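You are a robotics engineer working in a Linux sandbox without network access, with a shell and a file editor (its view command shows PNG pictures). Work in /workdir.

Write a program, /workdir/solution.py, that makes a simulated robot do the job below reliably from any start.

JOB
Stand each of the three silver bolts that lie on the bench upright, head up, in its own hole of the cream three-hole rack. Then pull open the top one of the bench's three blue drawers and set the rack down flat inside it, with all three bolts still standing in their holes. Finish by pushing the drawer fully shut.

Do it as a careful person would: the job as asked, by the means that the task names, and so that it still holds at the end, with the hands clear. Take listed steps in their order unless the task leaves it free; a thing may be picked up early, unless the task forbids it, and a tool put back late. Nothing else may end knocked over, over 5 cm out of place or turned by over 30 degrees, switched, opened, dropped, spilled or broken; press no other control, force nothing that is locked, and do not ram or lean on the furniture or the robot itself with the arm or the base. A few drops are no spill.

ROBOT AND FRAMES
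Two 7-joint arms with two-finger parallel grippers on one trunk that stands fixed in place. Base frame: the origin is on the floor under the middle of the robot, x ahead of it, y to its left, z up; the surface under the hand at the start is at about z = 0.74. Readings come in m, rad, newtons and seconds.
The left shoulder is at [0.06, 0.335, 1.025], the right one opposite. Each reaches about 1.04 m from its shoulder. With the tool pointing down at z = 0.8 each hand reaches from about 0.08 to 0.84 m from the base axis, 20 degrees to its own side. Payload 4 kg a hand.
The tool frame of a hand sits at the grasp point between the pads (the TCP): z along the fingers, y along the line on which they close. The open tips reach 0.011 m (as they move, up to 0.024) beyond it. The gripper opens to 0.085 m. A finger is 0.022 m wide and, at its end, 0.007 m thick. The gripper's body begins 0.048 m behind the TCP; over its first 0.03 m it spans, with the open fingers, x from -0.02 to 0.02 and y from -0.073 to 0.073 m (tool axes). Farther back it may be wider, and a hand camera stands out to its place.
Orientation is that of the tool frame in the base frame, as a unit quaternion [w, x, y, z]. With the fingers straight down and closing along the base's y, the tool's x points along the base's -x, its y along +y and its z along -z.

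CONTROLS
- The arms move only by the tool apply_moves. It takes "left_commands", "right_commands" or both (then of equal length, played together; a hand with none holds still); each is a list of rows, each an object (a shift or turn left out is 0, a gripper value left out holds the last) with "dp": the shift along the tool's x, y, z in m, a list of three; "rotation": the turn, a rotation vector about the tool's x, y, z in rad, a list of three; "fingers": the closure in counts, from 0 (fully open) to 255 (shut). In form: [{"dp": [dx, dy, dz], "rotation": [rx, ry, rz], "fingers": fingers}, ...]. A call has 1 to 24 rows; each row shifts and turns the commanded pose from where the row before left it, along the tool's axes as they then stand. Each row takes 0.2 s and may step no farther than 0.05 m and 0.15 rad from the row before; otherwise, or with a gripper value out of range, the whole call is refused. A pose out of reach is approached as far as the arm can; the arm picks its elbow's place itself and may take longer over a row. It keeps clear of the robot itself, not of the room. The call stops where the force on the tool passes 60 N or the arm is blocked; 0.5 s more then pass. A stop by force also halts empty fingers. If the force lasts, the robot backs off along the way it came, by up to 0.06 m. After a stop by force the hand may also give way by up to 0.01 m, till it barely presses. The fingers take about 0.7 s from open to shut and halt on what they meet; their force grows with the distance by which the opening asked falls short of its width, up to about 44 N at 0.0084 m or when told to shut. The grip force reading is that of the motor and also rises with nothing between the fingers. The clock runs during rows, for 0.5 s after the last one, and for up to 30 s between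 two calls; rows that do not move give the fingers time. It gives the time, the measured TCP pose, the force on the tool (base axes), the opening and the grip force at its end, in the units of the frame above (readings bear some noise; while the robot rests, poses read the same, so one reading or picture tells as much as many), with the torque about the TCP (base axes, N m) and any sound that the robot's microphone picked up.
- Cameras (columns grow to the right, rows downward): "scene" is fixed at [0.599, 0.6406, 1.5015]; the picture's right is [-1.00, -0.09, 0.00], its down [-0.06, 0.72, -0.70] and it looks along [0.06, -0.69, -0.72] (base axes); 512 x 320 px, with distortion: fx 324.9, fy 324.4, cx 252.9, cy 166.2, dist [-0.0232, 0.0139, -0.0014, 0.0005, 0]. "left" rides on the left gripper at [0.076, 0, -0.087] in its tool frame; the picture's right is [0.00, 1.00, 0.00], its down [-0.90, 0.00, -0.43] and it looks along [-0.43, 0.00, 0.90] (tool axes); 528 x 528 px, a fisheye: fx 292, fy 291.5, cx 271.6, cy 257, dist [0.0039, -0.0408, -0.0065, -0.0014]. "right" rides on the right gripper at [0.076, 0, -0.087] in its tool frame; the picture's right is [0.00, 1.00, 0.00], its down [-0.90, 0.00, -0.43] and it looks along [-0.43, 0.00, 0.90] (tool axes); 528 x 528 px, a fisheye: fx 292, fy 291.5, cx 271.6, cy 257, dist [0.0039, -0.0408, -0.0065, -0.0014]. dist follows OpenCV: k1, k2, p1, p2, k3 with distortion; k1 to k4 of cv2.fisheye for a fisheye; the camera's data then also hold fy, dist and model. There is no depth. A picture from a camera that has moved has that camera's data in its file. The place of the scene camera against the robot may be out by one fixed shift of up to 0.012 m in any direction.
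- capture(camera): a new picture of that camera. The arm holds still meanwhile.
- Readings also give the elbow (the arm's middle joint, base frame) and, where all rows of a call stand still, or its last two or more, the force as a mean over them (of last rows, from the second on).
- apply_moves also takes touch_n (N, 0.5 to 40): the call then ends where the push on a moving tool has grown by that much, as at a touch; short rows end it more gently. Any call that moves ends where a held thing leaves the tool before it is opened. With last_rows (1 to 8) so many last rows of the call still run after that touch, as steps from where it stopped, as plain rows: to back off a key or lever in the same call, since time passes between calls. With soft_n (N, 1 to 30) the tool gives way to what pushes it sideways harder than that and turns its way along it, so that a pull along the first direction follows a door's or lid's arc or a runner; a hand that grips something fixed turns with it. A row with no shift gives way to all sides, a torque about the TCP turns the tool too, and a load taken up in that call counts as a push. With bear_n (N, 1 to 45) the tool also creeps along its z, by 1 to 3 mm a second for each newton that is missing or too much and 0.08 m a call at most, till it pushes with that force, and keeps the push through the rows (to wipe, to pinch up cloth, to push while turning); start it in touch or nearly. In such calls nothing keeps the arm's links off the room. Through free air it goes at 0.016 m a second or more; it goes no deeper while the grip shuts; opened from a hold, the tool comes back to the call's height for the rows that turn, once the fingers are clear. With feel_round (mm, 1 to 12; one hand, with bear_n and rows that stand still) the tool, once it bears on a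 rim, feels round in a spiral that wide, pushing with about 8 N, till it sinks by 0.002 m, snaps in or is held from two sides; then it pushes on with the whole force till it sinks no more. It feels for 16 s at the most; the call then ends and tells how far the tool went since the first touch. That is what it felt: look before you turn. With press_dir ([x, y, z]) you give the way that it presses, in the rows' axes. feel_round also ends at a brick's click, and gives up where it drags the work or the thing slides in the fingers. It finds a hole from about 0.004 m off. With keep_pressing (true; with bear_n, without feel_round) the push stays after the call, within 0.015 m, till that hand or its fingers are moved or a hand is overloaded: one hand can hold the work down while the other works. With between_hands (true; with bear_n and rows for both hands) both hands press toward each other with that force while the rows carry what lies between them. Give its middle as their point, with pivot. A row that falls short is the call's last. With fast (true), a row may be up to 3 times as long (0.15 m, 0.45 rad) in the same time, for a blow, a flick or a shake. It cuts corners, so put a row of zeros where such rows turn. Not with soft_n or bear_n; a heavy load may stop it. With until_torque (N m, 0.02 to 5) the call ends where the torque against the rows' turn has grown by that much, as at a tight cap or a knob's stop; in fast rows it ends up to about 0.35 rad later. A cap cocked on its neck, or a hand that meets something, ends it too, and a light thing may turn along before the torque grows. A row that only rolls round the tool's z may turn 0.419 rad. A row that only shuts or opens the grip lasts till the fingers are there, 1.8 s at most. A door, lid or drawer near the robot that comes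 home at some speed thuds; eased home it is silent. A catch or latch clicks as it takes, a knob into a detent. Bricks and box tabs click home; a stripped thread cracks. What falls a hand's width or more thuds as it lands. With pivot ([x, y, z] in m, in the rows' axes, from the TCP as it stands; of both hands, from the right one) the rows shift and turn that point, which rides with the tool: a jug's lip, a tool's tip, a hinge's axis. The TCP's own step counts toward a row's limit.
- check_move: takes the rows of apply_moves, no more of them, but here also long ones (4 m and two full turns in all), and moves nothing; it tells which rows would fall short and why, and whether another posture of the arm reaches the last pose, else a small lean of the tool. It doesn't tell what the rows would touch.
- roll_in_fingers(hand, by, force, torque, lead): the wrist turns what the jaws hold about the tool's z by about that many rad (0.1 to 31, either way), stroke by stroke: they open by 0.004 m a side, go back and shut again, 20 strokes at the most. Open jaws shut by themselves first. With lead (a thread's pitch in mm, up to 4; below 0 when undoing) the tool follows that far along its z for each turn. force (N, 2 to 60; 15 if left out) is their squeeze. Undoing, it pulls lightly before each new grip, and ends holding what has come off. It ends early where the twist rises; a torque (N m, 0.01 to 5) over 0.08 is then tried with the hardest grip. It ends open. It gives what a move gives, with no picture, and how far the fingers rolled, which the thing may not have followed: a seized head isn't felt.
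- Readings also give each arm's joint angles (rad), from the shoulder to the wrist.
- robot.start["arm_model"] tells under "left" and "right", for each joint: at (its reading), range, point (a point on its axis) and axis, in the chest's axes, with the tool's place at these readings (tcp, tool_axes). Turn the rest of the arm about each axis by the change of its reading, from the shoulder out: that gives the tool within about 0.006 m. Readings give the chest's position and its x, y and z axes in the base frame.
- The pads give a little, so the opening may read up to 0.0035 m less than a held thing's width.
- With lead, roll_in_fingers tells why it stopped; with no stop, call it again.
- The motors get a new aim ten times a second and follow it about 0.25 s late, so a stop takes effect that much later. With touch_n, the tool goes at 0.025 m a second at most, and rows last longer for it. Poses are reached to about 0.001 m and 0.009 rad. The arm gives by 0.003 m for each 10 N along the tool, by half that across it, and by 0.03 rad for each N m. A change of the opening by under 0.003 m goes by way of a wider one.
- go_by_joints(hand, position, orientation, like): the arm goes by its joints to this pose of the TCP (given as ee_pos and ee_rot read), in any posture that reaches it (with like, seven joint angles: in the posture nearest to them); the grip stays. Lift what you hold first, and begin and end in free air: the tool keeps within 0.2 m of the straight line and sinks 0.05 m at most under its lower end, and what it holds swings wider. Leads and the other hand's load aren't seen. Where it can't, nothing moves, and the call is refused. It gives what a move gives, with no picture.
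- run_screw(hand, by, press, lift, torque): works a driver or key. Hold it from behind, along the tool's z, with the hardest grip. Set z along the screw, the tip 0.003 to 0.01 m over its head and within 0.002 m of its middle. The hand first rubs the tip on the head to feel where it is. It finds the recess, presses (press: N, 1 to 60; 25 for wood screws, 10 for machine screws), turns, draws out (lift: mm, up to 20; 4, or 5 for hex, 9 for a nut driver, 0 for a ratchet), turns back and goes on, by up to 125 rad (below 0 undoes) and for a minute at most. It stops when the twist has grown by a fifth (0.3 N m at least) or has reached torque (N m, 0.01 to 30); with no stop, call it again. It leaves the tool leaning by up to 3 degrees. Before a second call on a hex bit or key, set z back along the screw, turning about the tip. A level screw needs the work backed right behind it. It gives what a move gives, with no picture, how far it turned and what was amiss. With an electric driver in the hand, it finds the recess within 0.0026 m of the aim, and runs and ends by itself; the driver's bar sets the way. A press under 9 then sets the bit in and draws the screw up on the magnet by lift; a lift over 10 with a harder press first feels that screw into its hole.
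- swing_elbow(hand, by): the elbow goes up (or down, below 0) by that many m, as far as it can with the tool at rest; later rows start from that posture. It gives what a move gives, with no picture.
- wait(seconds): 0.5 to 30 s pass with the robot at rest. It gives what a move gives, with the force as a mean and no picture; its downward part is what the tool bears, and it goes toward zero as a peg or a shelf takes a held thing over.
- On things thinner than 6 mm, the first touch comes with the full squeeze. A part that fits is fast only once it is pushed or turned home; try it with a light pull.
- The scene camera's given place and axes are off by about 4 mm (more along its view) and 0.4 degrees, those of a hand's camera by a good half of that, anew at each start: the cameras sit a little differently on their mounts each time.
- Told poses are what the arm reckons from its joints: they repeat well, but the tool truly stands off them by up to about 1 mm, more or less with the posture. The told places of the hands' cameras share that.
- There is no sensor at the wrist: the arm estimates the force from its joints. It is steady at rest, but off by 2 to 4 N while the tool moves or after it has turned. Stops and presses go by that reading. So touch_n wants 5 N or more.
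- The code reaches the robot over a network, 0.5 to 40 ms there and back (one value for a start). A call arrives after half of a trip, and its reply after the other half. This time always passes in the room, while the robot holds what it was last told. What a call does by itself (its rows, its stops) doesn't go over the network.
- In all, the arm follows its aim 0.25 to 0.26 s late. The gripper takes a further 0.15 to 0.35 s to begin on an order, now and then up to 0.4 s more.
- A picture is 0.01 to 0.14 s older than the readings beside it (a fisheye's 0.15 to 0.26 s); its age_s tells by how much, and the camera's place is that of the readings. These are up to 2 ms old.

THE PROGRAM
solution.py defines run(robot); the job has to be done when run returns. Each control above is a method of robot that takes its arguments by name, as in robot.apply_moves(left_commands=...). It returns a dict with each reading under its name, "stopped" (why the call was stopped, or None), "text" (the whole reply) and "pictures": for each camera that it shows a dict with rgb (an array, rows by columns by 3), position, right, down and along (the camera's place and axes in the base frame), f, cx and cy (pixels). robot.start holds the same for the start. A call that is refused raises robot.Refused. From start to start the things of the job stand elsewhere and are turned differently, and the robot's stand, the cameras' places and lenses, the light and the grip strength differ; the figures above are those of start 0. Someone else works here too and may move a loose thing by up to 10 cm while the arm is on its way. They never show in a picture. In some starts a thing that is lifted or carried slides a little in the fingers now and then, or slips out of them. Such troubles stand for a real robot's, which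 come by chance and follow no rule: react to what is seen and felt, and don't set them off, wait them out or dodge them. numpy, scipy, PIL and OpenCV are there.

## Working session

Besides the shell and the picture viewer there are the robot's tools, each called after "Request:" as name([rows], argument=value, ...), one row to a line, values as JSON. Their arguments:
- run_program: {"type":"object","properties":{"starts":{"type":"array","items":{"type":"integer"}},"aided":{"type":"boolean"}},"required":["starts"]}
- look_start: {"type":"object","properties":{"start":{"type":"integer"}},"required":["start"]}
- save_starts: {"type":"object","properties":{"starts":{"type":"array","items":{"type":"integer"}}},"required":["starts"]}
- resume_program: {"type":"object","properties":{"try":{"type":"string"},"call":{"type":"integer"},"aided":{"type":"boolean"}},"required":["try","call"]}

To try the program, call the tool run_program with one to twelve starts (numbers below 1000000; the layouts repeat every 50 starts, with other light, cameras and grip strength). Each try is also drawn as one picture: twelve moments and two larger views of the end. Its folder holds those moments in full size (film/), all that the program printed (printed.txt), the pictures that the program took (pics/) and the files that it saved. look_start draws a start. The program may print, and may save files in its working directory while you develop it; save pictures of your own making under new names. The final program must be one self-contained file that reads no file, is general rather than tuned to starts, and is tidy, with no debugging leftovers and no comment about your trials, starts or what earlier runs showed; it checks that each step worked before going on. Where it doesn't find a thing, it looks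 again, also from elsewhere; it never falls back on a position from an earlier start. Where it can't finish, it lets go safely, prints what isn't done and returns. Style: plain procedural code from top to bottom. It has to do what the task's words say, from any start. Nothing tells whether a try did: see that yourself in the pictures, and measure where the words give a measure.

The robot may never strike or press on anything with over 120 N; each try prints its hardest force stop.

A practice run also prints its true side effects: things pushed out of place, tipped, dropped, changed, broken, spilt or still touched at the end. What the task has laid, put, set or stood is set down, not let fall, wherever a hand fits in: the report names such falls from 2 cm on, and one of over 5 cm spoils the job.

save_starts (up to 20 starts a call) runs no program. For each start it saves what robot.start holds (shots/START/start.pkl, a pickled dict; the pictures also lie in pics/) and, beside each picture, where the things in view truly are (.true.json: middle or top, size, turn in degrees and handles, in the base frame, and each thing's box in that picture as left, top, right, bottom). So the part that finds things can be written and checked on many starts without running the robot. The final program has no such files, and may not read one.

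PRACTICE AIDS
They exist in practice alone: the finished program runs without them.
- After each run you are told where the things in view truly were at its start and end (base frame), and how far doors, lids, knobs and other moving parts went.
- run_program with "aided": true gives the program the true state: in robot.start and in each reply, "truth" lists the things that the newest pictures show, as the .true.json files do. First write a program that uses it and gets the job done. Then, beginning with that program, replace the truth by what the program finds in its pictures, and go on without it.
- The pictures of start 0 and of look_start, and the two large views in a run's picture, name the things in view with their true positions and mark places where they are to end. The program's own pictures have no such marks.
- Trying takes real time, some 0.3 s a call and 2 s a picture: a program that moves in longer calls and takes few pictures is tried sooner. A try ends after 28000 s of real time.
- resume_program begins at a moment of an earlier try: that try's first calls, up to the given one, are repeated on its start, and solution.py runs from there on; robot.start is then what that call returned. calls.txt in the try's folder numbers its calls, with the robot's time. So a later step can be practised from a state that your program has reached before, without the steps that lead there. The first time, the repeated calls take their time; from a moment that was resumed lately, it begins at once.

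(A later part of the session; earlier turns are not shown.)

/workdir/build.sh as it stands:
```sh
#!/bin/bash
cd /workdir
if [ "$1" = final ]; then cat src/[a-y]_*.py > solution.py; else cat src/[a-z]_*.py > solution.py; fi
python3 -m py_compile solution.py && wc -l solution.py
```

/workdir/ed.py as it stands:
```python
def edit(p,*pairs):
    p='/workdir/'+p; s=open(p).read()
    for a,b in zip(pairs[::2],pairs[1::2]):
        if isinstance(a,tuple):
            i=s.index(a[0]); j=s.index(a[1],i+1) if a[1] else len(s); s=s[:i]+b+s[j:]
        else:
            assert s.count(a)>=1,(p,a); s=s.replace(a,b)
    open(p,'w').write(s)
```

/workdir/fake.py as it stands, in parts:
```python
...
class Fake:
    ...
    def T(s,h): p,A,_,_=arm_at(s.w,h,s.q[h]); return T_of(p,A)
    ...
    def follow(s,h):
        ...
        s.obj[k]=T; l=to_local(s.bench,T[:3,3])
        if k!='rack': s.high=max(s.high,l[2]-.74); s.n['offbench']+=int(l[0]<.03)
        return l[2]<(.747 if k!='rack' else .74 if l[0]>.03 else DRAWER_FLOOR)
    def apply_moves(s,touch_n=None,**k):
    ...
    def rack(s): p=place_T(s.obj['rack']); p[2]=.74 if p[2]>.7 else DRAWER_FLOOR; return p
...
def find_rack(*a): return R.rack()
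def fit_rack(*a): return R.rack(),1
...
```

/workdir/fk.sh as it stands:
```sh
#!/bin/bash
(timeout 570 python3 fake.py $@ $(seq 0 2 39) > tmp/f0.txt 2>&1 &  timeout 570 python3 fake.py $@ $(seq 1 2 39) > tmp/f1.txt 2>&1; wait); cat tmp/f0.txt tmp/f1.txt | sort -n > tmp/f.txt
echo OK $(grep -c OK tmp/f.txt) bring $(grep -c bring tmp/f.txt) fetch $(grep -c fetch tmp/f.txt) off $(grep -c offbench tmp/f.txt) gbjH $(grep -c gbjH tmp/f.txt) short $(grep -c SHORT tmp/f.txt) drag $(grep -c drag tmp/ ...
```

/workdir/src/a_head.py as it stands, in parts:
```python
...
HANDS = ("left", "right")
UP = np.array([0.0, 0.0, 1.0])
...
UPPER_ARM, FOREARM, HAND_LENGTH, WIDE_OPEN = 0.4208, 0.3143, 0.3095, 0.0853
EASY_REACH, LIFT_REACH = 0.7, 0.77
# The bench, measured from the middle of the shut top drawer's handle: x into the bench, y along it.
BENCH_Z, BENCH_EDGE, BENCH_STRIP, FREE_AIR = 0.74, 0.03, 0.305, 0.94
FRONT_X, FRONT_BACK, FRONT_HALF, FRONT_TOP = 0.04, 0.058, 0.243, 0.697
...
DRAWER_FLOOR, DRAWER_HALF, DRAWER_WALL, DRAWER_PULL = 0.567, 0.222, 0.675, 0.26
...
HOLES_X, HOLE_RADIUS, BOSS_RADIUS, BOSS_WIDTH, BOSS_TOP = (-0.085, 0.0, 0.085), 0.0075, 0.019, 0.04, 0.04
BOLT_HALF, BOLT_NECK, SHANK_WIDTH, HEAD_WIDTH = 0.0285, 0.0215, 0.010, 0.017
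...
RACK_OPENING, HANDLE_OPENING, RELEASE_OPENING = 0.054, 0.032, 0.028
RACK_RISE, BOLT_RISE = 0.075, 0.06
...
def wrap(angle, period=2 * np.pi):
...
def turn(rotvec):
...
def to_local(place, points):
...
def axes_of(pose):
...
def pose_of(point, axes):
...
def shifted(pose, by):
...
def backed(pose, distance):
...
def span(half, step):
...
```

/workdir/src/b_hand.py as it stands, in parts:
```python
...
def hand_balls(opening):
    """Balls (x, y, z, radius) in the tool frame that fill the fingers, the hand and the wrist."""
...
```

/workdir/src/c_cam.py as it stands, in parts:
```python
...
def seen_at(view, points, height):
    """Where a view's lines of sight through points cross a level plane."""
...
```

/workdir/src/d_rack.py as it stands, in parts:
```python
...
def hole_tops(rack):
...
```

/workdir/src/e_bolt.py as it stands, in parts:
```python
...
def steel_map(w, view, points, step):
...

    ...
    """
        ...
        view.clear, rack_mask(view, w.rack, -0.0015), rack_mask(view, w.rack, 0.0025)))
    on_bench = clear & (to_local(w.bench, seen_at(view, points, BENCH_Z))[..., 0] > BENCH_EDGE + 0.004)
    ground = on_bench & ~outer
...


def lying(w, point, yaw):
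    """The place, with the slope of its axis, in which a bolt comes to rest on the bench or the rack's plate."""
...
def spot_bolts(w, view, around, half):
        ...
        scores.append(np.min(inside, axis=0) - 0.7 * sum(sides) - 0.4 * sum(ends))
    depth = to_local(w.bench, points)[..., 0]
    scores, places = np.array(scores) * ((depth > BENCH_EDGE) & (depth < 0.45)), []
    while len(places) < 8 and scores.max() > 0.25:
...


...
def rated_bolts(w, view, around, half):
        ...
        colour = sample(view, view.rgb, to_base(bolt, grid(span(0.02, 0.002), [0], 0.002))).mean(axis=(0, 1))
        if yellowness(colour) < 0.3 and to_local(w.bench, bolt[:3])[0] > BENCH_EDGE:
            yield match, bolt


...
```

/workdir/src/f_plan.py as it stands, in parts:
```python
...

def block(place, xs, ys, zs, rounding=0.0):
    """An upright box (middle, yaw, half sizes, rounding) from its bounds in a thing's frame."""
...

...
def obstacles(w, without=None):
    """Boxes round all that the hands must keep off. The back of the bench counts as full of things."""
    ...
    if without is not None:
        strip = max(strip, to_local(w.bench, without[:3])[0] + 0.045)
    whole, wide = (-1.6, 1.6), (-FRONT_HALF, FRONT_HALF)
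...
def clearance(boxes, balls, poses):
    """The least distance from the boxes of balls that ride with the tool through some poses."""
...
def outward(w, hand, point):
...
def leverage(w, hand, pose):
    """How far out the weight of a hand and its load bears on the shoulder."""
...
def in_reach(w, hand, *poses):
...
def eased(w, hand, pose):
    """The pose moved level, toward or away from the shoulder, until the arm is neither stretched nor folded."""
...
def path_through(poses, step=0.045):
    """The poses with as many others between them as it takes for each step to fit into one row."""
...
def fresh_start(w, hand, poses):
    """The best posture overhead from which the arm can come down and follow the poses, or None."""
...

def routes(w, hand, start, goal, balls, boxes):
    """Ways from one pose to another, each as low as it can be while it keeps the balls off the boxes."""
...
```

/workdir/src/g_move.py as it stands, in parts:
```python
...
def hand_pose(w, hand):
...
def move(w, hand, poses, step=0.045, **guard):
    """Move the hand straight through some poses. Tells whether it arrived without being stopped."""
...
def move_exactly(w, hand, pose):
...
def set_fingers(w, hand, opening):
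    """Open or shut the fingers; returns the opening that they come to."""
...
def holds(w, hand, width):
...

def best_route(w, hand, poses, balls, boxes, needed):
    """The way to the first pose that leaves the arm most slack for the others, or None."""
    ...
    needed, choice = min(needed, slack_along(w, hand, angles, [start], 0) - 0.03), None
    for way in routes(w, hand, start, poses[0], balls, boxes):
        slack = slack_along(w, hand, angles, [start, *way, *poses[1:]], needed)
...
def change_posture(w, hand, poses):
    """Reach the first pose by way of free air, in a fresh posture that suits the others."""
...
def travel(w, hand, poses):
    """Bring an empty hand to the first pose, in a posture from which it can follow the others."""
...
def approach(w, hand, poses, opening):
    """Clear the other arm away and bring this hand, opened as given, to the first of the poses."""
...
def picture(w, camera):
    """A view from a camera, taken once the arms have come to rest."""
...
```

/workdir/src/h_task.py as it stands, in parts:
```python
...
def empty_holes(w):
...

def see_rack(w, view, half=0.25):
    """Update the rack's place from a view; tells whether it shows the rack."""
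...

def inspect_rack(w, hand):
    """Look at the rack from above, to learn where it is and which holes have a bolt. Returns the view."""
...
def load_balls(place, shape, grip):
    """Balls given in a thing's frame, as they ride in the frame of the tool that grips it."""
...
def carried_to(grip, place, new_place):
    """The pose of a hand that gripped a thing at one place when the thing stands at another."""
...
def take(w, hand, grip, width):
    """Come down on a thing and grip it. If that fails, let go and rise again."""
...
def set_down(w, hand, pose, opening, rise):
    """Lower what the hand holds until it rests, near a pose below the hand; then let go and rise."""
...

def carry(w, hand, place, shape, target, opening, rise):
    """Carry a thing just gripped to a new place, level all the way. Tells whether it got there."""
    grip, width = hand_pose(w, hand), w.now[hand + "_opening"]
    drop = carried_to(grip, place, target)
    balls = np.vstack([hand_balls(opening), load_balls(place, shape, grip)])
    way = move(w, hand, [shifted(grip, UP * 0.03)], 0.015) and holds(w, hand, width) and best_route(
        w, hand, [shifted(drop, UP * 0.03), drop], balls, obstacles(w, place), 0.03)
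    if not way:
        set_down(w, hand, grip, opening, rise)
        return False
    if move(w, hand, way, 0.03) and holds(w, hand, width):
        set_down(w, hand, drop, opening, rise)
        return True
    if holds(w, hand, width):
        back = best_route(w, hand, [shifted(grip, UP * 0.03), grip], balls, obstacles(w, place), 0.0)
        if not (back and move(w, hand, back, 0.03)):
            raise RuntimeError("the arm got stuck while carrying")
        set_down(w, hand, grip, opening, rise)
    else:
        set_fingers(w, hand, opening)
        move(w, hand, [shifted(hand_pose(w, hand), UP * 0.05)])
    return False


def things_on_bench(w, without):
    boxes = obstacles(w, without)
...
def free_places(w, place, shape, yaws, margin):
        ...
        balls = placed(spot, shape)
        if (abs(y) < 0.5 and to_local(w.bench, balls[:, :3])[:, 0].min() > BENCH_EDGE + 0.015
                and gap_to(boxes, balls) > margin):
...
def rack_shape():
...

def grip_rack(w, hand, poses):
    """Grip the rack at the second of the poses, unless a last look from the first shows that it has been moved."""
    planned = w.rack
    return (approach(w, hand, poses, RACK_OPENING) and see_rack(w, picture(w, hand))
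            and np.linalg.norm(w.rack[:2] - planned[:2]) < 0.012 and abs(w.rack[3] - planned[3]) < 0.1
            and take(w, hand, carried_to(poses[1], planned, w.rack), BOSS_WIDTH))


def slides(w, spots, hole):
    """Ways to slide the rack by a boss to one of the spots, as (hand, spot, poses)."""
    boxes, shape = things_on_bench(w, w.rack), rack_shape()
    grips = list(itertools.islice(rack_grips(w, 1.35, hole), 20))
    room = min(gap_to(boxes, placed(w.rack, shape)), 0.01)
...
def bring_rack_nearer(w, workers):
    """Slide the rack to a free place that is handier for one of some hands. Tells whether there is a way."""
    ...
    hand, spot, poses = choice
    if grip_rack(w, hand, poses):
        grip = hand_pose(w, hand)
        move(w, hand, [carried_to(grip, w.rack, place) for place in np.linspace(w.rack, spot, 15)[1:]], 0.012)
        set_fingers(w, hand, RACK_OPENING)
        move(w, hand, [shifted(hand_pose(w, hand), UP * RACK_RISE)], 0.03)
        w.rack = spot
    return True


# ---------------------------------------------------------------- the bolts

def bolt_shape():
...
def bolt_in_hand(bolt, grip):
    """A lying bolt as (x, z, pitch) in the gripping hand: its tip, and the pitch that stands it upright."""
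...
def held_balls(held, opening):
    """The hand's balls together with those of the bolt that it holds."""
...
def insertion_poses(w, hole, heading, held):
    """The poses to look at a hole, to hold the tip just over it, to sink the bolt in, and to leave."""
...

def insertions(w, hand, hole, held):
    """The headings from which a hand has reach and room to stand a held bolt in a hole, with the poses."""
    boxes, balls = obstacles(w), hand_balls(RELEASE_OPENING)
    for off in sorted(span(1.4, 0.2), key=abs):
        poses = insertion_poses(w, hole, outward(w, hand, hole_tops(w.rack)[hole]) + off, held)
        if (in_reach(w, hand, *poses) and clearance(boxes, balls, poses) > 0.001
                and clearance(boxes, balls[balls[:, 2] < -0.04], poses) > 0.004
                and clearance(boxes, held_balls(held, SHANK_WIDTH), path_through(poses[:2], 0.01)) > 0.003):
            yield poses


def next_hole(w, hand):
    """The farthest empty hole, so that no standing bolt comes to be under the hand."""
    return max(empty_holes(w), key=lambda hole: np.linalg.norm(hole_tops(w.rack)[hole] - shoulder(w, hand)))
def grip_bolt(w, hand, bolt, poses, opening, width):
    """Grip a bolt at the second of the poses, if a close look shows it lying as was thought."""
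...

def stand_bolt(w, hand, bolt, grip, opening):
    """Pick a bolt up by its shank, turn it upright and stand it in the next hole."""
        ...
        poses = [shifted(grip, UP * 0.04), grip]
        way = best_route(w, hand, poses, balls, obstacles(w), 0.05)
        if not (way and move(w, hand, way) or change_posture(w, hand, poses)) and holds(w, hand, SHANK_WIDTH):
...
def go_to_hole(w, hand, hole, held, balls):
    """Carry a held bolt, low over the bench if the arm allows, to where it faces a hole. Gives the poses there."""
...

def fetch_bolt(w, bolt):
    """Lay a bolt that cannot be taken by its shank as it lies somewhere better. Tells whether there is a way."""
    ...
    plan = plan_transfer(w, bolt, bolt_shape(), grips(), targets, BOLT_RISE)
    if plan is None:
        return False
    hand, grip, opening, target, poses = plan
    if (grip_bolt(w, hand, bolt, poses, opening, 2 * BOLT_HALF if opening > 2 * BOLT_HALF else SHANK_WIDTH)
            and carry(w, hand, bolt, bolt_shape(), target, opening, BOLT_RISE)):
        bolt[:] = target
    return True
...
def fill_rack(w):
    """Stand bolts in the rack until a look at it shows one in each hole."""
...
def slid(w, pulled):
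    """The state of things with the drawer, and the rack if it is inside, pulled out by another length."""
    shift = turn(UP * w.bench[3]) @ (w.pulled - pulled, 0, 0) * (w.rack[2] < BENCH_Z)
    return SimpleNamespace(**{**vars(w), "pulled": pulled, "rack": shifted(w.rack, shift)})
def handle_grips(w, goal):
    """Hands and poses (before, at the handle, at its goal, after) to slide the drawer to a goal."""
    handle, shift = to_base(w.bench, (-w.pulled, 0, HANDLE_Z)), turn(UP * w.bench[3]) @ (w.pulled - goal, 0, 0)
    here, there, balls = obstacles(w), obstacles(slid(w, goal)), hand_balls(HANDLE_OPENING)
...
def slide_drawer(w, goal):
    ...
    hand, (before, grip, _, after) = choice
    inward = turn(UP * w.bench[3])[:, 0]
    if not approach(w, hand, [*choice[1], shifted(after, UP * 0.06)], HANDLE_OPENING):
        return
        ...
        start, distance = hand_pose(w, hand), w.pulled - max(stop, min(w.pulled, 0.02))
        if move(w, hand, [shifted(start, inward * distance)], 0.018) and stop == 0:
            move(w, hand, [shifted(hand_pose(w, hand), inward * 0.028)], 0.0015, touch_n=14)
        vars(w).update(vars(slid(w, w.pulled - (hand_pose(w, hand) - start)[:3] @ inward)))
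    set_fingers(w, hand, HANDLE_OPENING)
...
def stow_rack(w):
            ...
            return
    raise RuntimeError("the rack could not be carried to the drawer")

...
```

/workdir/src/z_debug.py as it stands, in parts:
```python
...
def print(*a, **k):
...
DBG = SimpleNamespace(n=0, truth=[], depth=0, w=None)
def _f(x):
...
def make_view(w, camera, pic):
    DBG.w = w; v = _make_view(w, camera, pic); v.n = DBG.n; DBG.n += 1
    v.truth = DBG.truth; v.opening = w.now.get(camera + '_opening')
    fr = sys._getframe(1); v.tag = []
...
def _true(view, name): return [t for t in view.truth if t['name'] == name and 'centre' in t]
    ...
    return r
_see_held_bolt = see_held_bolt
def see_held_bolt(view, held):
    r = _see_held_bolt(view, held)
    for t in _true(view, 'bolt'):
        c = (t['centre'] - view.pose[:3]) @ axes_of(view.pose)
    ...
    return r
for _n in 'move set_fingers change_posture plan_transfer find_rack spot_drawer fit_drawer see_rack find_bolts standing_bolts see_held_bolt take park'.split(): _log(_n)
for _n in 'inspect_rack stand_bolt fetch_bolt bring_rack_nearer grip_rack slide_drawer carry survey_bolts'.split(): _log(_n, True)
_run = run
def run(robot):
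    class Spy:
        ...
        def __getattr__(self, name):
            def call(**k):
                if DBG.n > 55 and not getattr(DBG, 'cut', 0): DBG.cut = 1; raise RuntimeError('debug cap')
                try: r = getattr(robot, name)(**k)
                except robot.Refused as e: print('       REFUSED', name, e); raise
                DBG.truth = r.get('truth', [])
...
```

View /workdir/tmp/m.png

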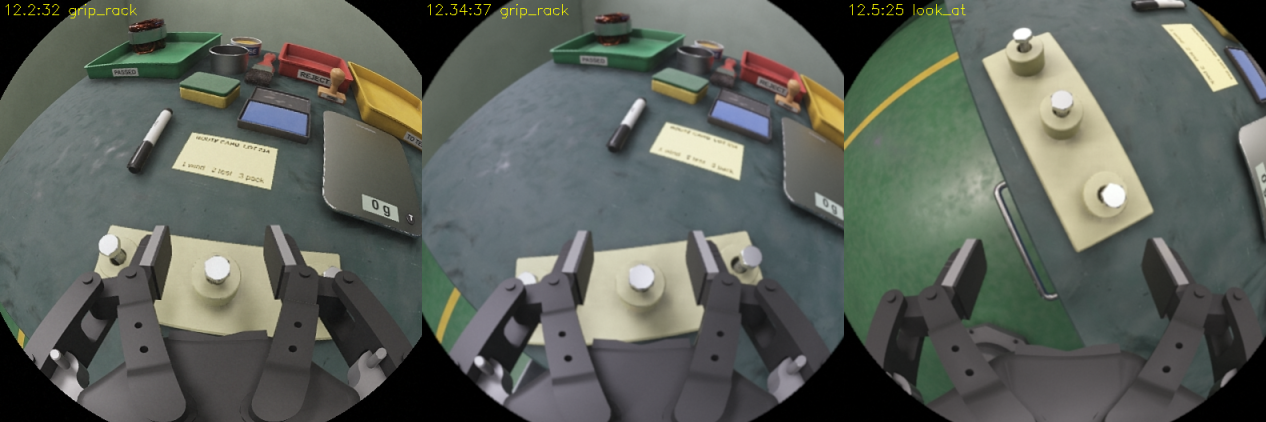

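```bash
cd /workdir && cat > tmp/e.py <<'E'
from ed import edit
edit('src/e_bolt.py',('\n\ndef see_held_bolt',None),'')
edit('src/f_plan.py',
('def routes(',None),'''def routes(w, hand, start, goal, balls, boxes, inland=False):
    """Ways from one pose to another, each as low as it can be while it keeps the balls off the boxes.

    Inland ways bend away from the bench's edge.
    """
    change = np.r_[goal[:3] - start[:3], wrap(goal[3:] - start[3:])]
    ends = clearance(boxes, balls, [start, goal])
    swings = [change[3]] + [change[3] - np.sign(change[3]) * 2 * np.pi] * int(abs(change[3]) > 1)
    timings = [[(0.5, 0.5, 0.5)] if np.abs(change).max() > 0.15 else []]
    if np.abs(change[4:]).max() > 0.3:
        timings += [[(0.25, 0.5, 0), (0.5, 1, 0)], [(0.5, 0, 1), (0.75, 0.5, 1)]]
    for swing, timing in itertools.product(swings, timings):
        between = [start + np.r_[change[:3], swing, change[4:]] * np.repeat(shares, (3, 1, 2)) for shares in timing]
        if inland:
            between = [shifted(pose, inward(w) * max(INLAND - depth(w, pose[:3]), 0)) for pose in between]
        for height in np.arange(min(start[2], goal[2]), max(start[2], goal[2], FREE_AIR) + 0.02, 0.02):
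            way = [shifted(pose, UP * max(height - pose[2], 0)) for pose in (start, *between, goal)]
            way[1:-1] = [eased(w, hand, pose) for pose in way[1:-1]]
            if clearance(boxes, balls, path_through(way, 0.015)) > min(0.02, ends - 0.002 + 0.1 * len(between)):
                if clearance(boxes, balls, path_through([start, *way, goal], 0.015)) > min(ends - 0.002, 0.005):
                    yield way + [goal]
                break
''',
'def block(','''def inward(w):
    """The level direction into the bench."""
    return turn(UP * w.bench[3])[:, 0]


def depth(w, points):
    """How far points lie behind the shut top drawer's handle."""
    return to_local(w.bench, points)[..., 0]


def block(''',
'to_local(w.bench, without[:3])[0]','depth(w, without[:3])')
edit('src/a_head.py','BENCH_Z, BENCH_EDGE, BENCH_STRIP, FREE_AIR = 0.74, 0.03, 0.305, 0.94','BENCH_Z, BENCH_EDGE, INLAND, BENCH_STRIP, FREE_AIR = 0.74, 0.03, 0.14, 0.305, 0.94')
edit('src/e_bolt.py','to_local(w.bench, seen_at(view, points, BENCH_Z))[..., 0]','depth(w, seen_at(view, points, BENCH_Z))',
'''    depth = to_local(w.bench, points)[..., 0]
    scores, places = np.array(scores) * ((depth > BENCH_EDGE) & (depth < 0.45)), []''','''    scores, places = np.array(scores) * ((depth(w, points) > BENCH_EDGE) & (depth(w, points) < 0.45)), []''',
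'to_local(w.bench, bolt[:3])[0]','depth(w, bolt[:3])')
edit('src/g_move.py','def best_route(w, hand, poses, balls, boxes, needed):','def best_route(w, hand, poses, balls, boxes, needed, inland=False):',
'poses[0], balls, boxes):','poses[0], balls, boxes, inland):')
edit('src/h_task.py',
'to_local(w.bench, balls[:, :3])[:, 0].min()','depth(w, balls[:, :3]).min()',
('def see_rack','def inspect_rack'),'''def ground_under(w, point):
    """The height of what a thing would rest on at a point: the bench or, in front of it, the open drawer."""
    return DRAWER_FLOOR if depth(w, point[:3]) < BENCH_EDGE and w.pulled > 0.1 else BENCH_Z


def see_rack(w, view, half=0.25):
    """Update the rack's place from a view; tells whether it shows the rack standing flat."""
    for level in sorted((BENCH_Z, DRAWER_FLOOR), key=lambda level: abs(level - w.rack[2]))[:1 + (w.pulled > 0.1)]:
        guess = np.r_[w.rack[:2], level, w.rack[3]]
        fit = fit_rack(view, guess, empty_holes(w))
        place = fit[0] if fit and fit[1] > 0.8 else find_rack([view], guess, half, empty_holes(w))
        if place is not None and ground_under(w, place) == level:
            w.rack = np.r_[place[:3], w.rack[3] + wrap(place[3] - w.rack[3], np.pi)]
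            return True
    return False


''',
('def carry(','def things_on_bench'),'''def carry(w, hand, place, shape, target, opening, rise):
    """Carry a thing just gripped to a new place, level all the way.

    Returns where it was left: at the target, back at its place, or under the spot where it slipped out.
    """
    grip, width = hand_pose(w, hand), w.now[hand + "_opening"]
    balls = np.vstack([hand_balls(opening), load_balls(place, shape, grip)])
    lifted = move(w, hand, [shifted(grip, UP * 0.03)], 0.015)
    for goal in (target, place) if lifted else (place,):
        drop = carried_to(grip, place, goal)
        if lifted and holds(w, hand, width):
            way = best_route(w, hand, [shifted(drop, UP * 0.03), drop], balls, obstacles(w, place), 0.02)
            if not (way and move(w, hand, way, 0.03)) and holds(w, hand, width):
                continue
        if holds(w, hand, width):
            set_down(w, hand, drop, opening, rise)
            return goal
        now = hand_pose(w, hand)
        set_fingers(w, hand, opening)
        move(w, hand, [shifted(now, UP * 0.05)])
        return np.r_[now[:2], ground_under(w, now), place[3] + now[3] - grip[3], place[4:]]
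    raise RuntimeError("the arm got stuck while carrying")


''',
('def grip_rack','def slides'),'''def grip_rack(w, hand, poses):
    """Grip the rack at the second of the poses, unless a last look on the way shows that it has been moved."""
    planned, (above, grip) = w.rack, poses[:2]
    look = shifted(backed(above, 0.09 * np.sin(grip[4])), -UP * 0.03 * np.sin(2 * grip[4]))
    if not (approach(w, hand, [look, *poses], RACK_OPENING) or travel(w, hand, poses)):
        return False
    return (see_rack(w, picture(w, hand)) and np.linalg.norm(w.rack[:3] - planned[:3]) < 0.012
            and abs(w.rack[3] - planned[3]) < 0.1 and move(w, hand, [carried_to(above, planned, w.rack)])
            and take(w, hand, carried_to(grip, planned, w.rack), BOSS_WIDTH))


''',
('def insertions(','def next_hole'),'''def insertions(w, hand, hole, held):
    """Poses with which a hand has reach and room to stand a held bolt in a hole, those over the bench first."""
    boxes, balls, straight = obstacles(w), hand_balls(RELEASE_OPENING), outward(w, hand, hole_tops(w.rack)[hole])
    options = [insertion_poses(w, hole, straight + off, held) for off in span(1.4, 0.2)]
    options.sort(key=lambda poses: abs(poses[0][3] - straight) + 30 * max(0.08 - depth(w, poses[0][:3]), 0))
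    for poses in options:
        if (in_reach(w, hand, *poses) and clearance(boxes, balls, poses) > 0.001
                and clearance(boxes, balls[balls[:, 2] < -0.04], poses) > 0.004
                and clearance(boxes, held_balls(held, SHANK_WIDTH), path_through(poses[:2], 0.01)) > 0.003):
            yield poses


''',
('def stand_bolt','def fetch_bolt'),'''def go_to_hole(w, hand, hole, held):
    """Carry a held bolt, low over the bench if the arm allows, to where it faces a hole. Gives the poses there."""
    options = list(insertions(w, hand, hole, held))
    for poses in options:
        way = best_route(w, hand, poses, held_balls(held, SHANK_WIDTH), obstacles(w), 0.15, inland=True)
        if way:
            return poses if move(w, hand, way, 0.03) else None
    for poses in options:
        if fresh_start(w, hand, poses) is not None:
            return poses if change_posture(w, hand, poses) else None
    return None


def sink_bolt(w, hand, over, sunk, away):
    """Lower a held bolt into its hole and let go. Where the tip meets the rim, feel for the hole close by."""
    if not move(w, hand, [shifted(over, UP * 0.02)]):
        return False
    for x, y in ((0, 0), (-1, 0), (1, 0), (-2, 0), (0, 1), (0, -1), (-1, 1), (-1, -1), (-3, 0)):
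        shift = turn(UP * over[3]) @ (x, y, 0) * 0.003
        if not (move_exactly(w, hand, shifted(over, shift)) and holds(w, hand, SHANK_WIDTH)):
            break
        move(w, hand, [shifted(sunk, shift)], 0.002, touch_n=6)
        if hand_pose(w, hand)[2] < sunk[2] + 0.006:
            set_fingers(w, hand, RELEASE_OPENING)
            move(w, hand, [shifted(away, shift)], 0.02)
            return True
    move(w, hand, [shifted(hand_pose(w, hand), UP * 0.025)], 0.02)
    return False


def stand_bolt(w, hand, bolt, grip, opening):
    """Pick a bolt up by its shank, turn it upright and stand it in the next hole, or else lay it back."""
    if not grip_bolt(w, hand, bolt, [shifted(grip, UP * BOLT_RISE), grip], opening, SHANK_WIDTH):
        return
    grip = hand_pose(w, hand)
    held, hole = bolt_in_hand(bolt, grip), next_hole(w, hand)
    w.bolts = [other for other in w.bolts if other is not bolt]
    move(w, hand, [shifted(grip, UP * 0.03)], 0.02)
    for _ in range(4):
        planned = holds(w, hand, SHANK_WIDTH) and go_to_hole(w, hand, hole, held)
        if not planned:
            continue
        if not see_rack(w, picture(w, hand)):
            see_rack(w, picture(w, "scene"), 0.4)
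            continue
        _, *poses = insertion_poses(w, hole, planned[1][3], held)
        if np.linalg.norm(poses[0] - planned[1]) < 0.012 and sink_bolt(w, hand, *poses):
            w.filled[hole] = True
            return
    if holds(w, hand, SHANK_WIDTH):
        poses = [shifted(grip, UP * 0.04), grip]
        way = best_route(w, hand, poses, held_balls(held, SHANK_WIDTH), obstacles(w), 0.05, inland=True)
        if way and move(w, hand, way, 0.03) or holds(w, hand, SHANK_WIDTH) and change_posture(w, hand, poses):
            set_down(w, hand, grip, opening, BOLT_RISE)
    if holds(w, hand, SHANK_WIDTH):
        raise RuntimeError("the arm got stuck with a bolt")
    w.bolts.insert(0, lying(w, hand_pose(w, hand), bolt[3]))


''',
('            if grip_rack(w, hand, poses):\n                if carry','    raise RuntimeError("the rack could not be carried'),'''            if grip_rack(w, hand, poses):
                place, w.rack = w.rack, carry(w, hand, w.rack, rack_shape(), target, opening, RACK_RISE)
                is_set = w.rack is target
                if w.rack is place:
                    lift_reach = max(leverage(w, hand, grip) - 0.02, EASY_REACH)
        inspect_rack(w, hand)
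        if not all(w.filled):
            fill_rack(w)
        if is_set and w.rack[2] < BENCH_Z:
            return
''',
'''        if plan is None:
            if not bring_rack_nearer(w, HANDS):''','''        is_set = plan is None
        if plan is None:
            if w.rack[2] == BENCH_Z and not bring_rack_nearer(w, HANDS):''',
'''    if (grip_bolt(w, hand, bolt, poses, opening, 2 * BOLT_HALF if opening > 2 * BOLT_HALF else SHANK_WIDTH)
            and carry(w, hand, bolt, bolt_shape(), target, opening, BOLT_RISE)):
        bolt[:] = target''','''    if grip_bolt(w, hand, bolt, poses, opening, 2 * BOLT_HALF if opening > 2 * BOLT_HALF else SHANK_WIDTH):
        bolt[:] = carry(w, hand, bolt, bolt_shape(), target, opening, BOLT_RISE)''',
'turn(UP * w.bench[3]) @ (w.pulled - pulled, 0, 0) * (w.rack[2] < BENCH_Z)','inward(w) * (w.pulled - pulled) * (w.rack[2] < BENCH_Z)',
'turn(UP * w.bench[3]) @ (w.pulled - goal, 0, 0)','inward(w) * (w.pulled - goal)',
'    inward = turn(UP * w.bench[3])[:, 0]\n','','inward * ','inward(w) * ','@ inward)','@ inward(w))')
edit('src/z_debug.py',('_see_held_bolt = ','for _n in'),'''_sink_bolt = sink_bolt
def sink_bolt(w, hand, over, sunk, away):
    pose = hand_pose(w, hand)
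    for t in DBG.seen:
        c = (t['centre'] - pose[:3]) @ axes_of(pose)
        if np.linalg.norm(c) < 0.045: print('       HELD', _f(np.round(1000 * c, 1)))
    return _sink_bolt(w, hand, over, sunk, away)
''',' see_held_bolt take',' sink_bolt take',"v.truth = DBG.truth;","v.truth = DBG.truth; DBG.seen = _true(v, 'bolt');")
E
PYTHONPATH=. python3 tmp/e.py; ./fk.sh; grep offb tmp/f.txt; sed -n '/^def stow_rack/,/^# ----/p' src/h_task.py
```

```text
OK 40 bring 16 fetch 10 off 2 gbjH 0 short 0 drag 0
4 OK  t201 cpu5 hi0.10 gbj=1 offbench=28 
34 OK  t232 cpu5 hi0.10 bring_rac=1 fetch_bol=1 gbj=1 grip_rack=2 offbench=1 
def stow_rack(w):
    """Set the rack down in the open drawer and see that its bolts still stand."""
    places = drawer_places(w)

    def targets(hand, grip):
        return [place for place in places
                if abs(wrap(grip[3] + place[3] - w.rack[3] - outward(w, hand, place))) < 1.6]

    hand, lift_reach = hands_by_distance(w, w.rack)[0], LIFT_REACH
    for _ in range(8):
        grips = (choice for choice in rack_grips(w, 0.95) if leverage(w, *choice[:2]) < lift_reach)
        plan = plan_transfer(w, w.rack, rack_shape(), grips, targets, RACK_RISE)
        is_set = plan is None
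        if plan is None:
            if w.rack[2] == BENCH_Z and not bring_rack_nearer(w, HANDS):
                lift_reach += 0.02
        else:
            hand, grip, opening, target, poses = plan
            if grip_rack(w, hand, poses):
                place, w.rack = w.rack, carry(w, hand, w.rack, rack_shape(), target, opening, RACK_RISE)
                is_set = w.rack is target
                if w.rack is place:
                    lift_reach = max(leverage(w, hand, grip) - 0.02, EASY_REACH)
        inspect_rack(w, hand)
        if not all(w.filled):
            fill_rack(w)
        if is_set and w.rack[2] < BENCH_Z:
            return
    raise RuntimeError("the rack could not be carried to the drawer")


# ---------------------------------------------------------------- the job
```

```bash
cd /workdir && cat > tmp/e.py <<'E'
from ed import edit
edit('src/h_task.py','    look = shifted(backed(above, 0.09 * np.sin(grip[4])), -UP * 0.03 * np.sin(2 * grip[4]))','    look = shifted(above, turn(UP * grip[3]) @ (-0.1 * np.sin(grip[4]) ** 2, 0, 0))')
edit('src/z_debug.py',"                try: r = getattr(robot, name)(**k)\n","""                try: r = _inject(robot, name, k) or getattr(robot, name)(**k)\n""",
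"_run = run\n",'''INJECT = {'bolt': 1, 'rack': 1}
def _inject(robot, name, k):
    if name != 'apply_moves' or 'touch_n' in k: return None
    if not hasattr(DBG, 'rng'): DBG.rng = np.random.default_rng(int(time.time() * 1000) % 100000)
    fr = sys._getframe(2); tag = []
    while fr: tag.append(fr.f_code.co_name); fr = fr.f_back
    (key, rows), = k.items(); op = DBG.w.now[key[:-9] + '_opening']
    if INJECT['bolt'] and tag[1] == 'sink_bolt' and len(rows) > 2 and 0.006 < op < 0.012 and DBG.rng.random() < 0.6: INJECT['bolt'] -= 1; n = DBG.rng.integers(1, len(rows) + 1)
    elif INJECT['rack'] and tag[1] == 'carry' and len(rows) > 8 and 0.035 < op < 0.044: INJECT['rack'] -= 1; n = DBG.rng.integers(len(rows) // 3, len(rows) - 2)
    else: return None
    robot.apply_moves(**{key: rows[:n]}); robot.apply_moves(**{key: [{'fingers': int(255 * (1 - (op + 0.02) / WIDE_OPEN))}]})
    r = robot.apply_moves(**{key: [{'fingers': 255}]}); r['stopped'] = 'injected'; print('       INJECTED', r[key[:-9] + '_ee_pos'], op)
    return r
_run = run
''','DBG.n > 55','DBG.n > 70')
edit('fake.py',"s.n['offbench']+=int(l[0]<.03)","s.n['offbench']+=int(l[0]<.03); V and l[0]<.03 and print('   off',l.round(2),pose_of(s.T(h)[:3,3],s.T(h)[:3,:3])[3:].round(2))")
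E
PYTHONPATH=. python3 tmp/e.py; python3 fake.py -v 4 | cut -c1-150 | awk '!/ off/ || n++%4==0' | head -24
```

```text
Done: find the rack and the drawer
17 > stand_bolt  right [0.722 -0.168 0.747 -2.63 0.07] [0.714 -0.172 0.767 -2.63 -0.19 0] 0.032
47 < stand_bolt None cpu 0.4
51 > stand_bolt  right [0.732 -0.066 0.747 -2.2 0.07] [0.727 -0.073 0.767 -2.2 -0.19 0] 0.032
   off [ 0.03 -0.17  0.79] [-0.88 -0.19  0.  ]
   off [ 0.01 -0.17  0.79] [-0.35 -0.19  0.  ]
   off [ 0.   -0.17  0.8 ] [ 0.18 -0.19  0.  ]
   off [ 0.   -0.17  0.8 ] [ 0.71 -0.19  0.  ]
   off [ 0.   -0.17  0.81] [ 1.24 -0.19  0.  ]
79 < stand_bolt None cpu 0.4
83 > stand_bolt  right [0.808 -0.273 0.747 -1.97 0.07] [0.804 -0.283 0.768 -1.97 -0.29 0] 0.032
85 < change_posture  right ([0.757 -0.224 0.84 -0.772 0.14 0] [0.804 -0.283 0.828 -1.97 -0.29 0] [0.804 -0.283 0.768 -1.97 -0.29 0]) False cpu 0.1
   off [ 0.02 -0.33  0.79] [-0.33 -0.29 -0.  ]
   off [ 0.02 -0.32  0.79] [ 0.22 -0.29 -0.  ]
111 < stand_bolt None cpu 0.5
Done: stand the bolts in the rack
115 > slide_drawer  0.26
128 < change_posture  right ([0.602 0.1 0.693 1.57 0 -0.75] ..5.. [0.352 0.1 0.682 1.57 0 -0.75] [0.352 0.1 0.742 1.57 0 -0.75]) True cpu 0.1
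137 < slide_drawer None cpu 0.5
Done: open the top drawer
137 > grip_rack  left ([0.756 0.183 0.848 -0.208 0 0] ..8.. [0.536 0.1 0.6 0.246 0 0] [0.536 0.1 0.675 0.246 0 0])
152 < grip_rack True cpu 0.1
Done: set the rack in the drawer
166 > slide_drawer  0
```

```bash
cd /workdir && cat > tmp/e.py <<'E'
from ed import edit
edit('src/f_plan.py','''            way[1:-1] = [eased(w, hand, pose) for pose in way[1:-1]]
''','''            way[1:-1] = [eased(w, hand, pose) for pose in way[1:-1]]
            if inland and any(depth(w, pose[:3]) < BENCH_EDGE + 0.03 for pose in way[1:-1]):
                break
''')
edit('src/h_task.py','''    for poses in options:
        way = best_route(w, hand, poses, held_balls(held, SHANK_WIDTH), obstacles(w), 0.15, inland=True)''','''    for inland, poses in itertools.product((True, False), options):
        way = best_route(w, hand, poses, held_balls(held, SHANK_WIDTH), obstacles(w), 0.15, inland)''',
'obstacles(w), 0.05, inland=True)','obstacles(w), 0.05)')
E
PYTHONPATH=. python3 tmp/e.py; ./fk.sh; grep offb tmp/f.txt; ./build.sh
```

```text
OK 40 bring 16 fetch 10 off 2 gbjH 0 short 0 drag 0
4 OK  t194 cpu6 hi0.10 gbj=1 offbench=7 
34 OK  t232 cpu6 hi0.10 bring_rac=1 fetch_bol=1 gbj=1 grip_rack=2 offbench=6 
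1654 solution.py
```

Request:
run_program(starts=[2,34,4,9,10,12,18,24], aided=true)

```text
start 2: the program ran to its end; ended at 296 s after 158 calls; force stops 0; side effects: none; picture: runs/013_start2/film.png
truly, at the start (base frame, m): bolt middle [0.504, -0.465, 0.749], turned -170.0 degrees; first rack hole top [1.004, -0.027, 0.748], turned 146.0 degrees; bolt middle [0.624, -0.271, 0.749], turned 179.0 degrees; second rack hole top [0.957, -0.097, 0.748], turned 146.0 degrees; bolt middle [0.595, -0.528, 0.749], turned 154.0 degrees; third rack hole top [0.909, -0.167, 0.748], turned 146.0 degrees; top bench drawer middle [0.892, -0.185, 0.604], slid to 0.0 (shut 0.0, open 0.42); rotor rack middle [0.957, -0.097, 0.76], turned 146.0 degrees
truly, at the end (base frame, m): bolt middle [0.916, -0.102, 0.604], turned 137.0 degrees; bolt middle [0.853, -0.163, 0.604], turned 161.0 degrees; bolt middle [0.794, -0.22, 0.604], turned 137.0 degrees; top bench drawer middle [0.892, -0.185, 0.604], slid to -0.0 (shut 0.0, open 0.42); rotor rack middle [0.857, -0.163, 0.587], turned 135.0 degrees; ball bearing middle [0.569, -0.697, 0.745], turned -1.0 degrees; ball bearing middle [0.64, -0.704, 0.745], turned 131.0 degrees; end shield middle [0.513, -0.979, 0.755], turned 133.0 degrees; ball bearing middle [0.407, -1.036, 0.745], turned 60.0 degrees; wound stator middle [0.661, -0.873, 0.793], turned -116.0 degrees
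truly, parts that move: top bench drawer slides from 0 (shut) to 420 (open) mm: 0 at the start, 0 to 260.3 on the way, -0 at the end; kitchen scale tare button slides from 0 (shut) to 2 (open) mm: -0 at the start, -0 to -0 on the way, -0 at the end; middle bench drawer slides from 0 (shut) to 420 (open) mm: 0 at the start, 0 to 0 on the way, 0 at the end; bottom bench drawer slides from 0 (shut) to 420 (open) mm: 0 at the start, 0 to 0 on the way, 0 at the end
real 400 cpu 31

start 34: the program ran to its end; ended at 404 s after 219 calls; force stops 0; side effects: none; picture: runs/013_start34/film.png
truly, at the start (base frame, m): bolt middle [0.807, -0.152, 0.749], turned -41.0 degrees; first rack hole top [0.963, -0.083, 0.748], turned -12.0 degrees; bolt middle [0.755, -0.177, 0.749], turned -99.0 degrees; second rack hole top [0.98, 0.0, 0.748], turned -12.0 degrees; bolt middle [0.625, -0.345, 0.749], turned -177.0 degrees; third rack hole top [0.997, 0.083, 0.748], turned -12.0 degrees; top bench drawer middle [0.928, -0.15, 0.604], slid to 0.0 (shut 0.0, open 0.42); rotor rack middle [0.98, 0.0, 0.76], turned -12.0 degrees
truly, at the end (base frame, m): bolt middle [0.809, -0.206, 0.604], turned 138.0 degrees; bolt middle [0.87, -0.145, 0.604], turned 137.0 degrees; bolt middle [0.931, -0.086, 0.604], turned 131.0 degrees; top bench drawer middle [0.928, -0.15, 0.604], slid to -0.0 (shut 0.0, open 0.42); rotor rack middle [0.873, -0.146, 0.587], turned -45.0 degrees; ball bearing middle [0.605, -0.661, 0.745], turned -1.0 degrees; ball bearing middle [0.442, -1.001, 0.745], turned 60.0 degrees; end shield middle [0.548, -0.944, 0.755], turned 133.0 degrees; ball bearing middle [0.675, -0.668, 0.745], turned 131.0 degrees; wound stator middle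 [0.696, -0.838, 0.793], turned -116.0 degrees; tester power switch middle [0.424, -1.11, 0.803], turned to 0.0 degrees (shut 0.0, open 90.0)
truly, parts that move: top bench drawer slides from 0 (shut) to 420 (open) mm: 0 at the start, 0 to 259.1 on the way, -0 at the end; kitchen scale tare button slides from 0 (shut) to 2 (open) mm: -0 at the start, -0 to -0 on the way, -0 at the end; middle bench drawer slides from 0 (shut) to 420 (open) mm: 0 at the start, 0 to 0 on the way, 0 at the end; bottom bench drawer slides from 0 (shut) to 420 (open) mm: 0 at the start, 0 to 0 on the way, 0 at the end; tester power switch turns from 0 (shut) to 90 (open) degrees: 0 at the start, 0 to 0 on the way, 0 at the end
real 542 cpu 44

start 4: the program ran to its end; ended at 350 s after 182 calls; force stops 0; side effects: none; picture: runs/013_start4/film.png
truly, at the start (base frame, m): bolt middle [0.722, -0.168, 0.749], turned 29.0 degrees; first rack hole top [0.793, 0.259, 0.748], turned 154.0 degrees; bolt middle [0.808, -0.273, 0.749], turned 67.0 degrees; second rack hole top [0.756, 0.183, 0.748], turned 154.0 degrees; bolt middle [0.732, -0.066, 0.749], turned 54.0 degrees; third rack hole top [0.719, 0.106, 0.748], turned 154.0 degrees; top bench drawer middle [0.862, 0.1, 0.604], slid to 0.0 (shut 0.0, open 0.42); rotor rack middle [0.756, 0.183, 0.76], turned 154.0 degrees
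truly, at the end (base frame, m): top bench drawer middle [0.862, 0.1, 0.604], slid to 0.0 (shut 0.0, open 0.42)
truly, parts that move: top bench drawer slides from 0 (shut) to 420 (open) mm: 0 at the start, 0 to 258.8 on the way, 0 at the end; kitchen scale tare button slides from 0 (shut) to 2 (open) mm: -0 at the start, -0 to -0 on the way, -0 at the end; middle bench drawer slides from 0 (shut) to 420 (open) mm: 0 at the start, 0 to 0 on the way, 0 at the end; bottom bench drawer slides from 0 (shut) to 420 (open) mm: 0 at the start, 0 to 0 on the way, 0 at the end
real 472 cpu 40

start 9: the program ran to its end; ended at 370 s after 192 calls; force stops 0; side effects: none; picture: runs/013_start9/film.png
truly, at the start (base frame, m): bolt middle [0.577, -0.276, 0.749], turned 45.0 degrees; first rack hole top [0.951, 0.063, 0.748], turned 126.0 degrees; bolt middle [0.563, -0.392, 0.749], turned 99.0 degrees; second rack hole top [0.882, 0.013, 0.748], turned 126.0 degrees; bolt middle [0.844, -0.209, 0.749], turned -2.0 degrees; third rack hole top [0.814, -0.037, 0.748], turned 126.0 degrees; top bench drawer middle [0.892, -0.114, 0.604], slid to 0.0 (shut 0.0, open 0.42); rotor rack middle [0.882, 0.013, 0.76], turned 126.0 degrees; bare stator core middle [0.704, -0.523, 0.76], turned -144.0 degrees
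truly, at the end (base frame, m): top bench drawer middle [0.892, -0.114, 0.604], slid to 0.0 (shut 0.0, open 0.42); ball bearing middle [0.569, -0.626, 0.745], turned -1.0 degrees; end shield middle [0.513, -0.909, 0.755], turned 133.0 degrees; ball bearing middle [0.407, -0.965, 0.745], turned 60.0 degrees; wound stator middle [0.661, -0.803, 0.793], turned -116.0 degrees; ball bearing middle [0.64, -0.633, 0.745], turned 131.0 degrees; tester power switch middle [0.389, -1.075, 0.803], turned to 0.0 degrees (shut 0.0, open 90.0); bare stator core middle [0.166, -1.057, 0.76], turned 0.0 degrees
truly, parts that move: top bench drawer slides from 0 (shut) to 420 (open) mm: 0 at the start, 0 to 260.3 on the way, 0 at the end; kitchen scale tare button slides from 0 (shut) to 2 (open) mm: -0 at the start, -0 to -0 on the way, -0 at the end; middle bench drawer slides from 0 (shut) to 420 (open) mm: 0 at the start, 0 to 0 on the way, 0 at the end; tester power switch turns from 0 (shut) to 90 (open) degrees: 0 at the start, 0 to 0 on the way, 0 at the end
real 501 cpu 33

start 10: the program ran to its end; ended at 302 s after 174 calls; force stops 0; side effects: none; picture: runs/013_start10/film.png
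truly, at the start (base frame, m): bolt middle [0.52, -0.406, 0.749], turned 76.0 degrees; first rack hole top [0.948, -0.15, 0.748], turned 118.0 degrees; bolt middle [0.747, -0.122, 0.749], turned -72.0 degrees; second rack hole top [0.873, -0.19, 0.748], turned 118.0 degrees; bolt middle [0.562, -0.302, 0.749], turned -137.0 degrees; third rack hole top [0.798, -0.23, 0.748], turned 118.0 degrees; top bench drawer middle [0.892, -0.185, 0.604], slid to 0.0 (shut 0.0, open 0.42); rotor rack middle [0.873, -0.19, 0.76], turned 118.0 degrees; bare stator core middle [0.704, -0.593, 0.76], turned -144.0 degrees; bare stator core middle [0.825, -0.488, 0.76], turned -57.0 degrees; kitchen scale tare button middle [0.897, -0.353, 0.759], slid to -0.0 (shut 0.0, open 0.002); ball bearing middle [0.569, -0.697, 0.745], turned -1.0 degrees
truly, at the end (base frame, m): bolt middle [0.914, -0.104, 0.604], turned -161.0 degrees; bolt middle [0.855, -0.166, 0.604], turned 172.0 degrees; top bench drawer middle [0.892, -0.185, 0.604], slid to -0.0 (shut 0.0, open 0.42); rotor rack middle [0.858, -0.164, 0.587], turned 135.0 degrees; ball bearing middle [0.569, -0.697, 0.745], turned -1.0 degrees; ball bearing middle [0.64, -0.704, 0.745], turned 131.0 degrees; end shield middle [0.513, -0.979, 0.755], turned 133.0 degrees; wound stator middle [0.661, -0.873, 0.793], turned -116.0 degrees; ball bearing middle [0.407, -1.036, 0.745], turned 60.0 degrees
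truly, parts that move: top bench drawer slides from 0 (shut) to 420 (open) mm: 0 at the start, 0 to 260 on the way, -0 at the end; kitchen scale tare button slides from 0 (shut) to 2 (open) mm: -0 at the start, -0 to -0 on the way, -0 at the end; middle bench drawer slides from 0 (shut) to 420 (open) mm: 0 at the start, 0 to 0 on the way, 0 at the end; bottom bench drawer slides from 0 (shut) to 420 (open) mm: 0 at the start, 0 to 0 on the way, 0 at the end
real 421 cpu 36

start 12: the program ran to its end; ended at 269 s after 151 calls; force stops 0; side effects: none; picture: runs/013_start12/film.png
truly, at the start (base frame, m): bolt middle [0.6, -0.302, 0.749], turned 121.0 degrees; first rack hole top [0.968, -0.106, 0.748], turned 124.0 degrees; bolt middle [0.665, -0.399, 0.749], turned -109.0 degrees; second rack hole top [0.898, -0.154, 0.748], turned 124.0 degrees; bolt middle [0.552, -0.45, 0.749], turned -82.0 degrees; third rack hole top [0.828, -0.202, 0.748], turned 124.0 degrees; top bench drawer middle [0.892, -0.185, 0.604], slid to 0.0 (shut 0.0, open 0.42); rotor rack middle [0.898, -0.154, 0.76], turned 124.0 degrees; bare stator core middle [0.704, -0.593, 0.76], turned -144.0 degrees
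truly, at the end (base frame, m): bolt middle [0.916, -0.101, 0.604], turned -179.0 degrees; bolt middle [0.857, -0.159, 0.604], turned -173.0 degrees; bolt middle [0.796, -0.222, 0.604], turned 172.0 degrees; top bench drawer middle [0.892, -0.185, 0.604], slid to -0.0 (shut 0.0, open 0.42); rotor rack middle [0.86, -0.16, 0.587], turned 135.0 degrees; ball bearing middle [0.569, -0.697, 0.745], turned -1.0 degrees; ball bearing middle [0.64, -0.704, 0.745], turned 131.0 degrees; end shield middle [0.513, -0.979, 0.755], turned 133.0 degrees; wound stator middle [0.661, -0.873, 0.793], turned -116.0 degrees; ball bearing middle [0.407, -1.036, 0.745], turned 60.0 degrees
truly, parts that move: top bench drawer slides from 0 (shut) to 420 (open) mm: 0 at the start, 0 to 259.5 on the way, -0 at the end; kitchen scale tare button slides from 0 (shut) to 2 (open) mm: -0 at the start, -0 to -0 on the way, -0 at the end; middle bench drawer slides from 0 (shut) to 420 (open) mm: 0 at the start, 0 to 0 on the way, 0 at the end; bottom bench drawer slides from 0 (shut) to 420 (open) mm: 0 at the start, 0 to 0 on the way, 0 at the end
real 362 cpu 28

start 18: the program ran to its end; ended at 279 s after 153 calls; force stops 0; side effects: none; picture: runs/013_start18/film.png
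truly, at the start (base frame, m): bolt middle [0.581, 0.22, 0.749], turned 8.0 degrees; first rack hole top [0.653, 0.595, 0.748], turned 176.0 degrees; bolt middle [0.608, 0.141, 0.749], turned 54.0 degrees; second rack hole top [0.647, 0.51, 0.748], turned 176.0 degrees; bolt middle [0.74, 0.182, 0.749], turned 34.0 degrees; third rack hole top [0.642, 0.425, 0.748], turned 176.0 degrees; top bench drawer middle [0.712, 0.55, 0.604], slid to 0.0 (shut 0.0, open 0.42); rotor rack middle [0.647, 0.51, 0.76], turned 176.0 degrees; kitchen scale tare button middle [0.834, 0.435, 0.759], slid to -0.0 (shut 0.0, open 0.002)
truly, at the end (base frame, m): top bench drawer middle [0.712, 0.55, 0.604], slid to 0.0 (shut 0.0, open 0.42)
truly, parts that move: top bench drawer slides from 0 (shut) to 420 (open) mm: 0 at the start, 0 to 258.2 on the way, 0 at the end; kitchen scale tare button slides from 0 (shut) to 2 (open) mm: -0 at the start, -0 to -0 on the way, -0 at the end; middle bench drawer slides from 0 (shut) to 420 (open) mm: 0 at the start, 0 to 0 on the way, 0 at the end; bottom bench drawer slides from 0 (shut) to 420 (open) mm: 0 at the start, 0 to 0 on the way, 0 at the end
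real 381 cpu 25

start 24: the program ran to its end; ended at 299 s after 177 calls; force stops 0; side effects: none; picture: runs/013_start24/film.png
truly, at the start (base frame, m): bolt middle [0.269, -0.718, 0.749], turned 109.0 degrees; first rack hole top [0.723, -0.728, 0.748], turned 88.0 degrees; bolt middle [0.497, -0.611, 0.749], turned 2.0 degrees; second rack hole top [0.638, -0.726, 0.748], turned 88.0 degrees; bolt middle [0.109, -0.69, 0.749], turned -77.0 degrees; third rack hole top [0.553, -0.723, 0.748], turned 88.0 degrees; top bench drawer middle [0.55, -0.712, 0.604], slid to 0.0 (shut 0.0, open 0.42); rotor rack middle [0.638, -0.726, 0.76], turned 88.0 degrees; bare stator core middle [0.129, -0.868, 0.76], turned 171.0 degrees; bare stator core middle [0.289, -0.878, 0.76], turned -102.0 degrees; kitchen scale tare button middle [0.435, -0.834, 0.759], slid to -0.0 (shut 0.0, open 0.002); ball bearing middle [0.005, -0.9, 0.745], turned 86.0 degrees; ball bearing middle [-0.04, -0.845, 0.745], turned -46.0 degrees; bare stator core middle [0.078, -1.031, 0.76], turned 92.0 degrees; kitchen scale middle [0.49, -0.92, 0.749], turned -180.0 degrees; wound stator middle [-0.1, -1.035, 0.793], turned -161.0 degrees
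truly, at the end (base frame, m): bolt middle [0.546, -0.67, 0.604], turned 129.0 degrees; bolt middle [0.46, -0.667, 0.604], turned 114.0 degrees; top bench drawer middle [0.55, -0.712, 0.604], slid to 0.0 (shut 0.0, open 0.42); rotor rack middle [0.548, -0.669, 0.587], turned 90.0 degrees; kitchen scale tare button middle [0.435, -0.834, 0.759], slid to -0.0 (shut 0.0, open 0.002); bare stator core middle [0.289, -0.878, 0.76], turned -102.0 degrees; bare stator core middle [0.129, -0.868, 0.76], turned 171.0 degrees; kitchen scale middle [0.49, -0.92, 0.749], turned -180.0 degrees
truly, parts that move: top bench drawer slides from 0 (shut) to 420 (open) mm: 0 at the start, 0 to 261.1 on the way, 0 at the end; kitchen scale tare button slides from 0 (shut) to 2 (open) mm: -0 at the start, -0 to -0 on the way, -0 at the end; middle bench drawer slides from 0 (shut) to 420 (open) mm: 0 at the start, 0 to 0 on the way, 0 at the end; bottom bench drawer slides from 0 (shut) to 420 (open) mm: 0 at the start, 0 to 0 on the way, 0 at the end
real 416 cpu 33
```

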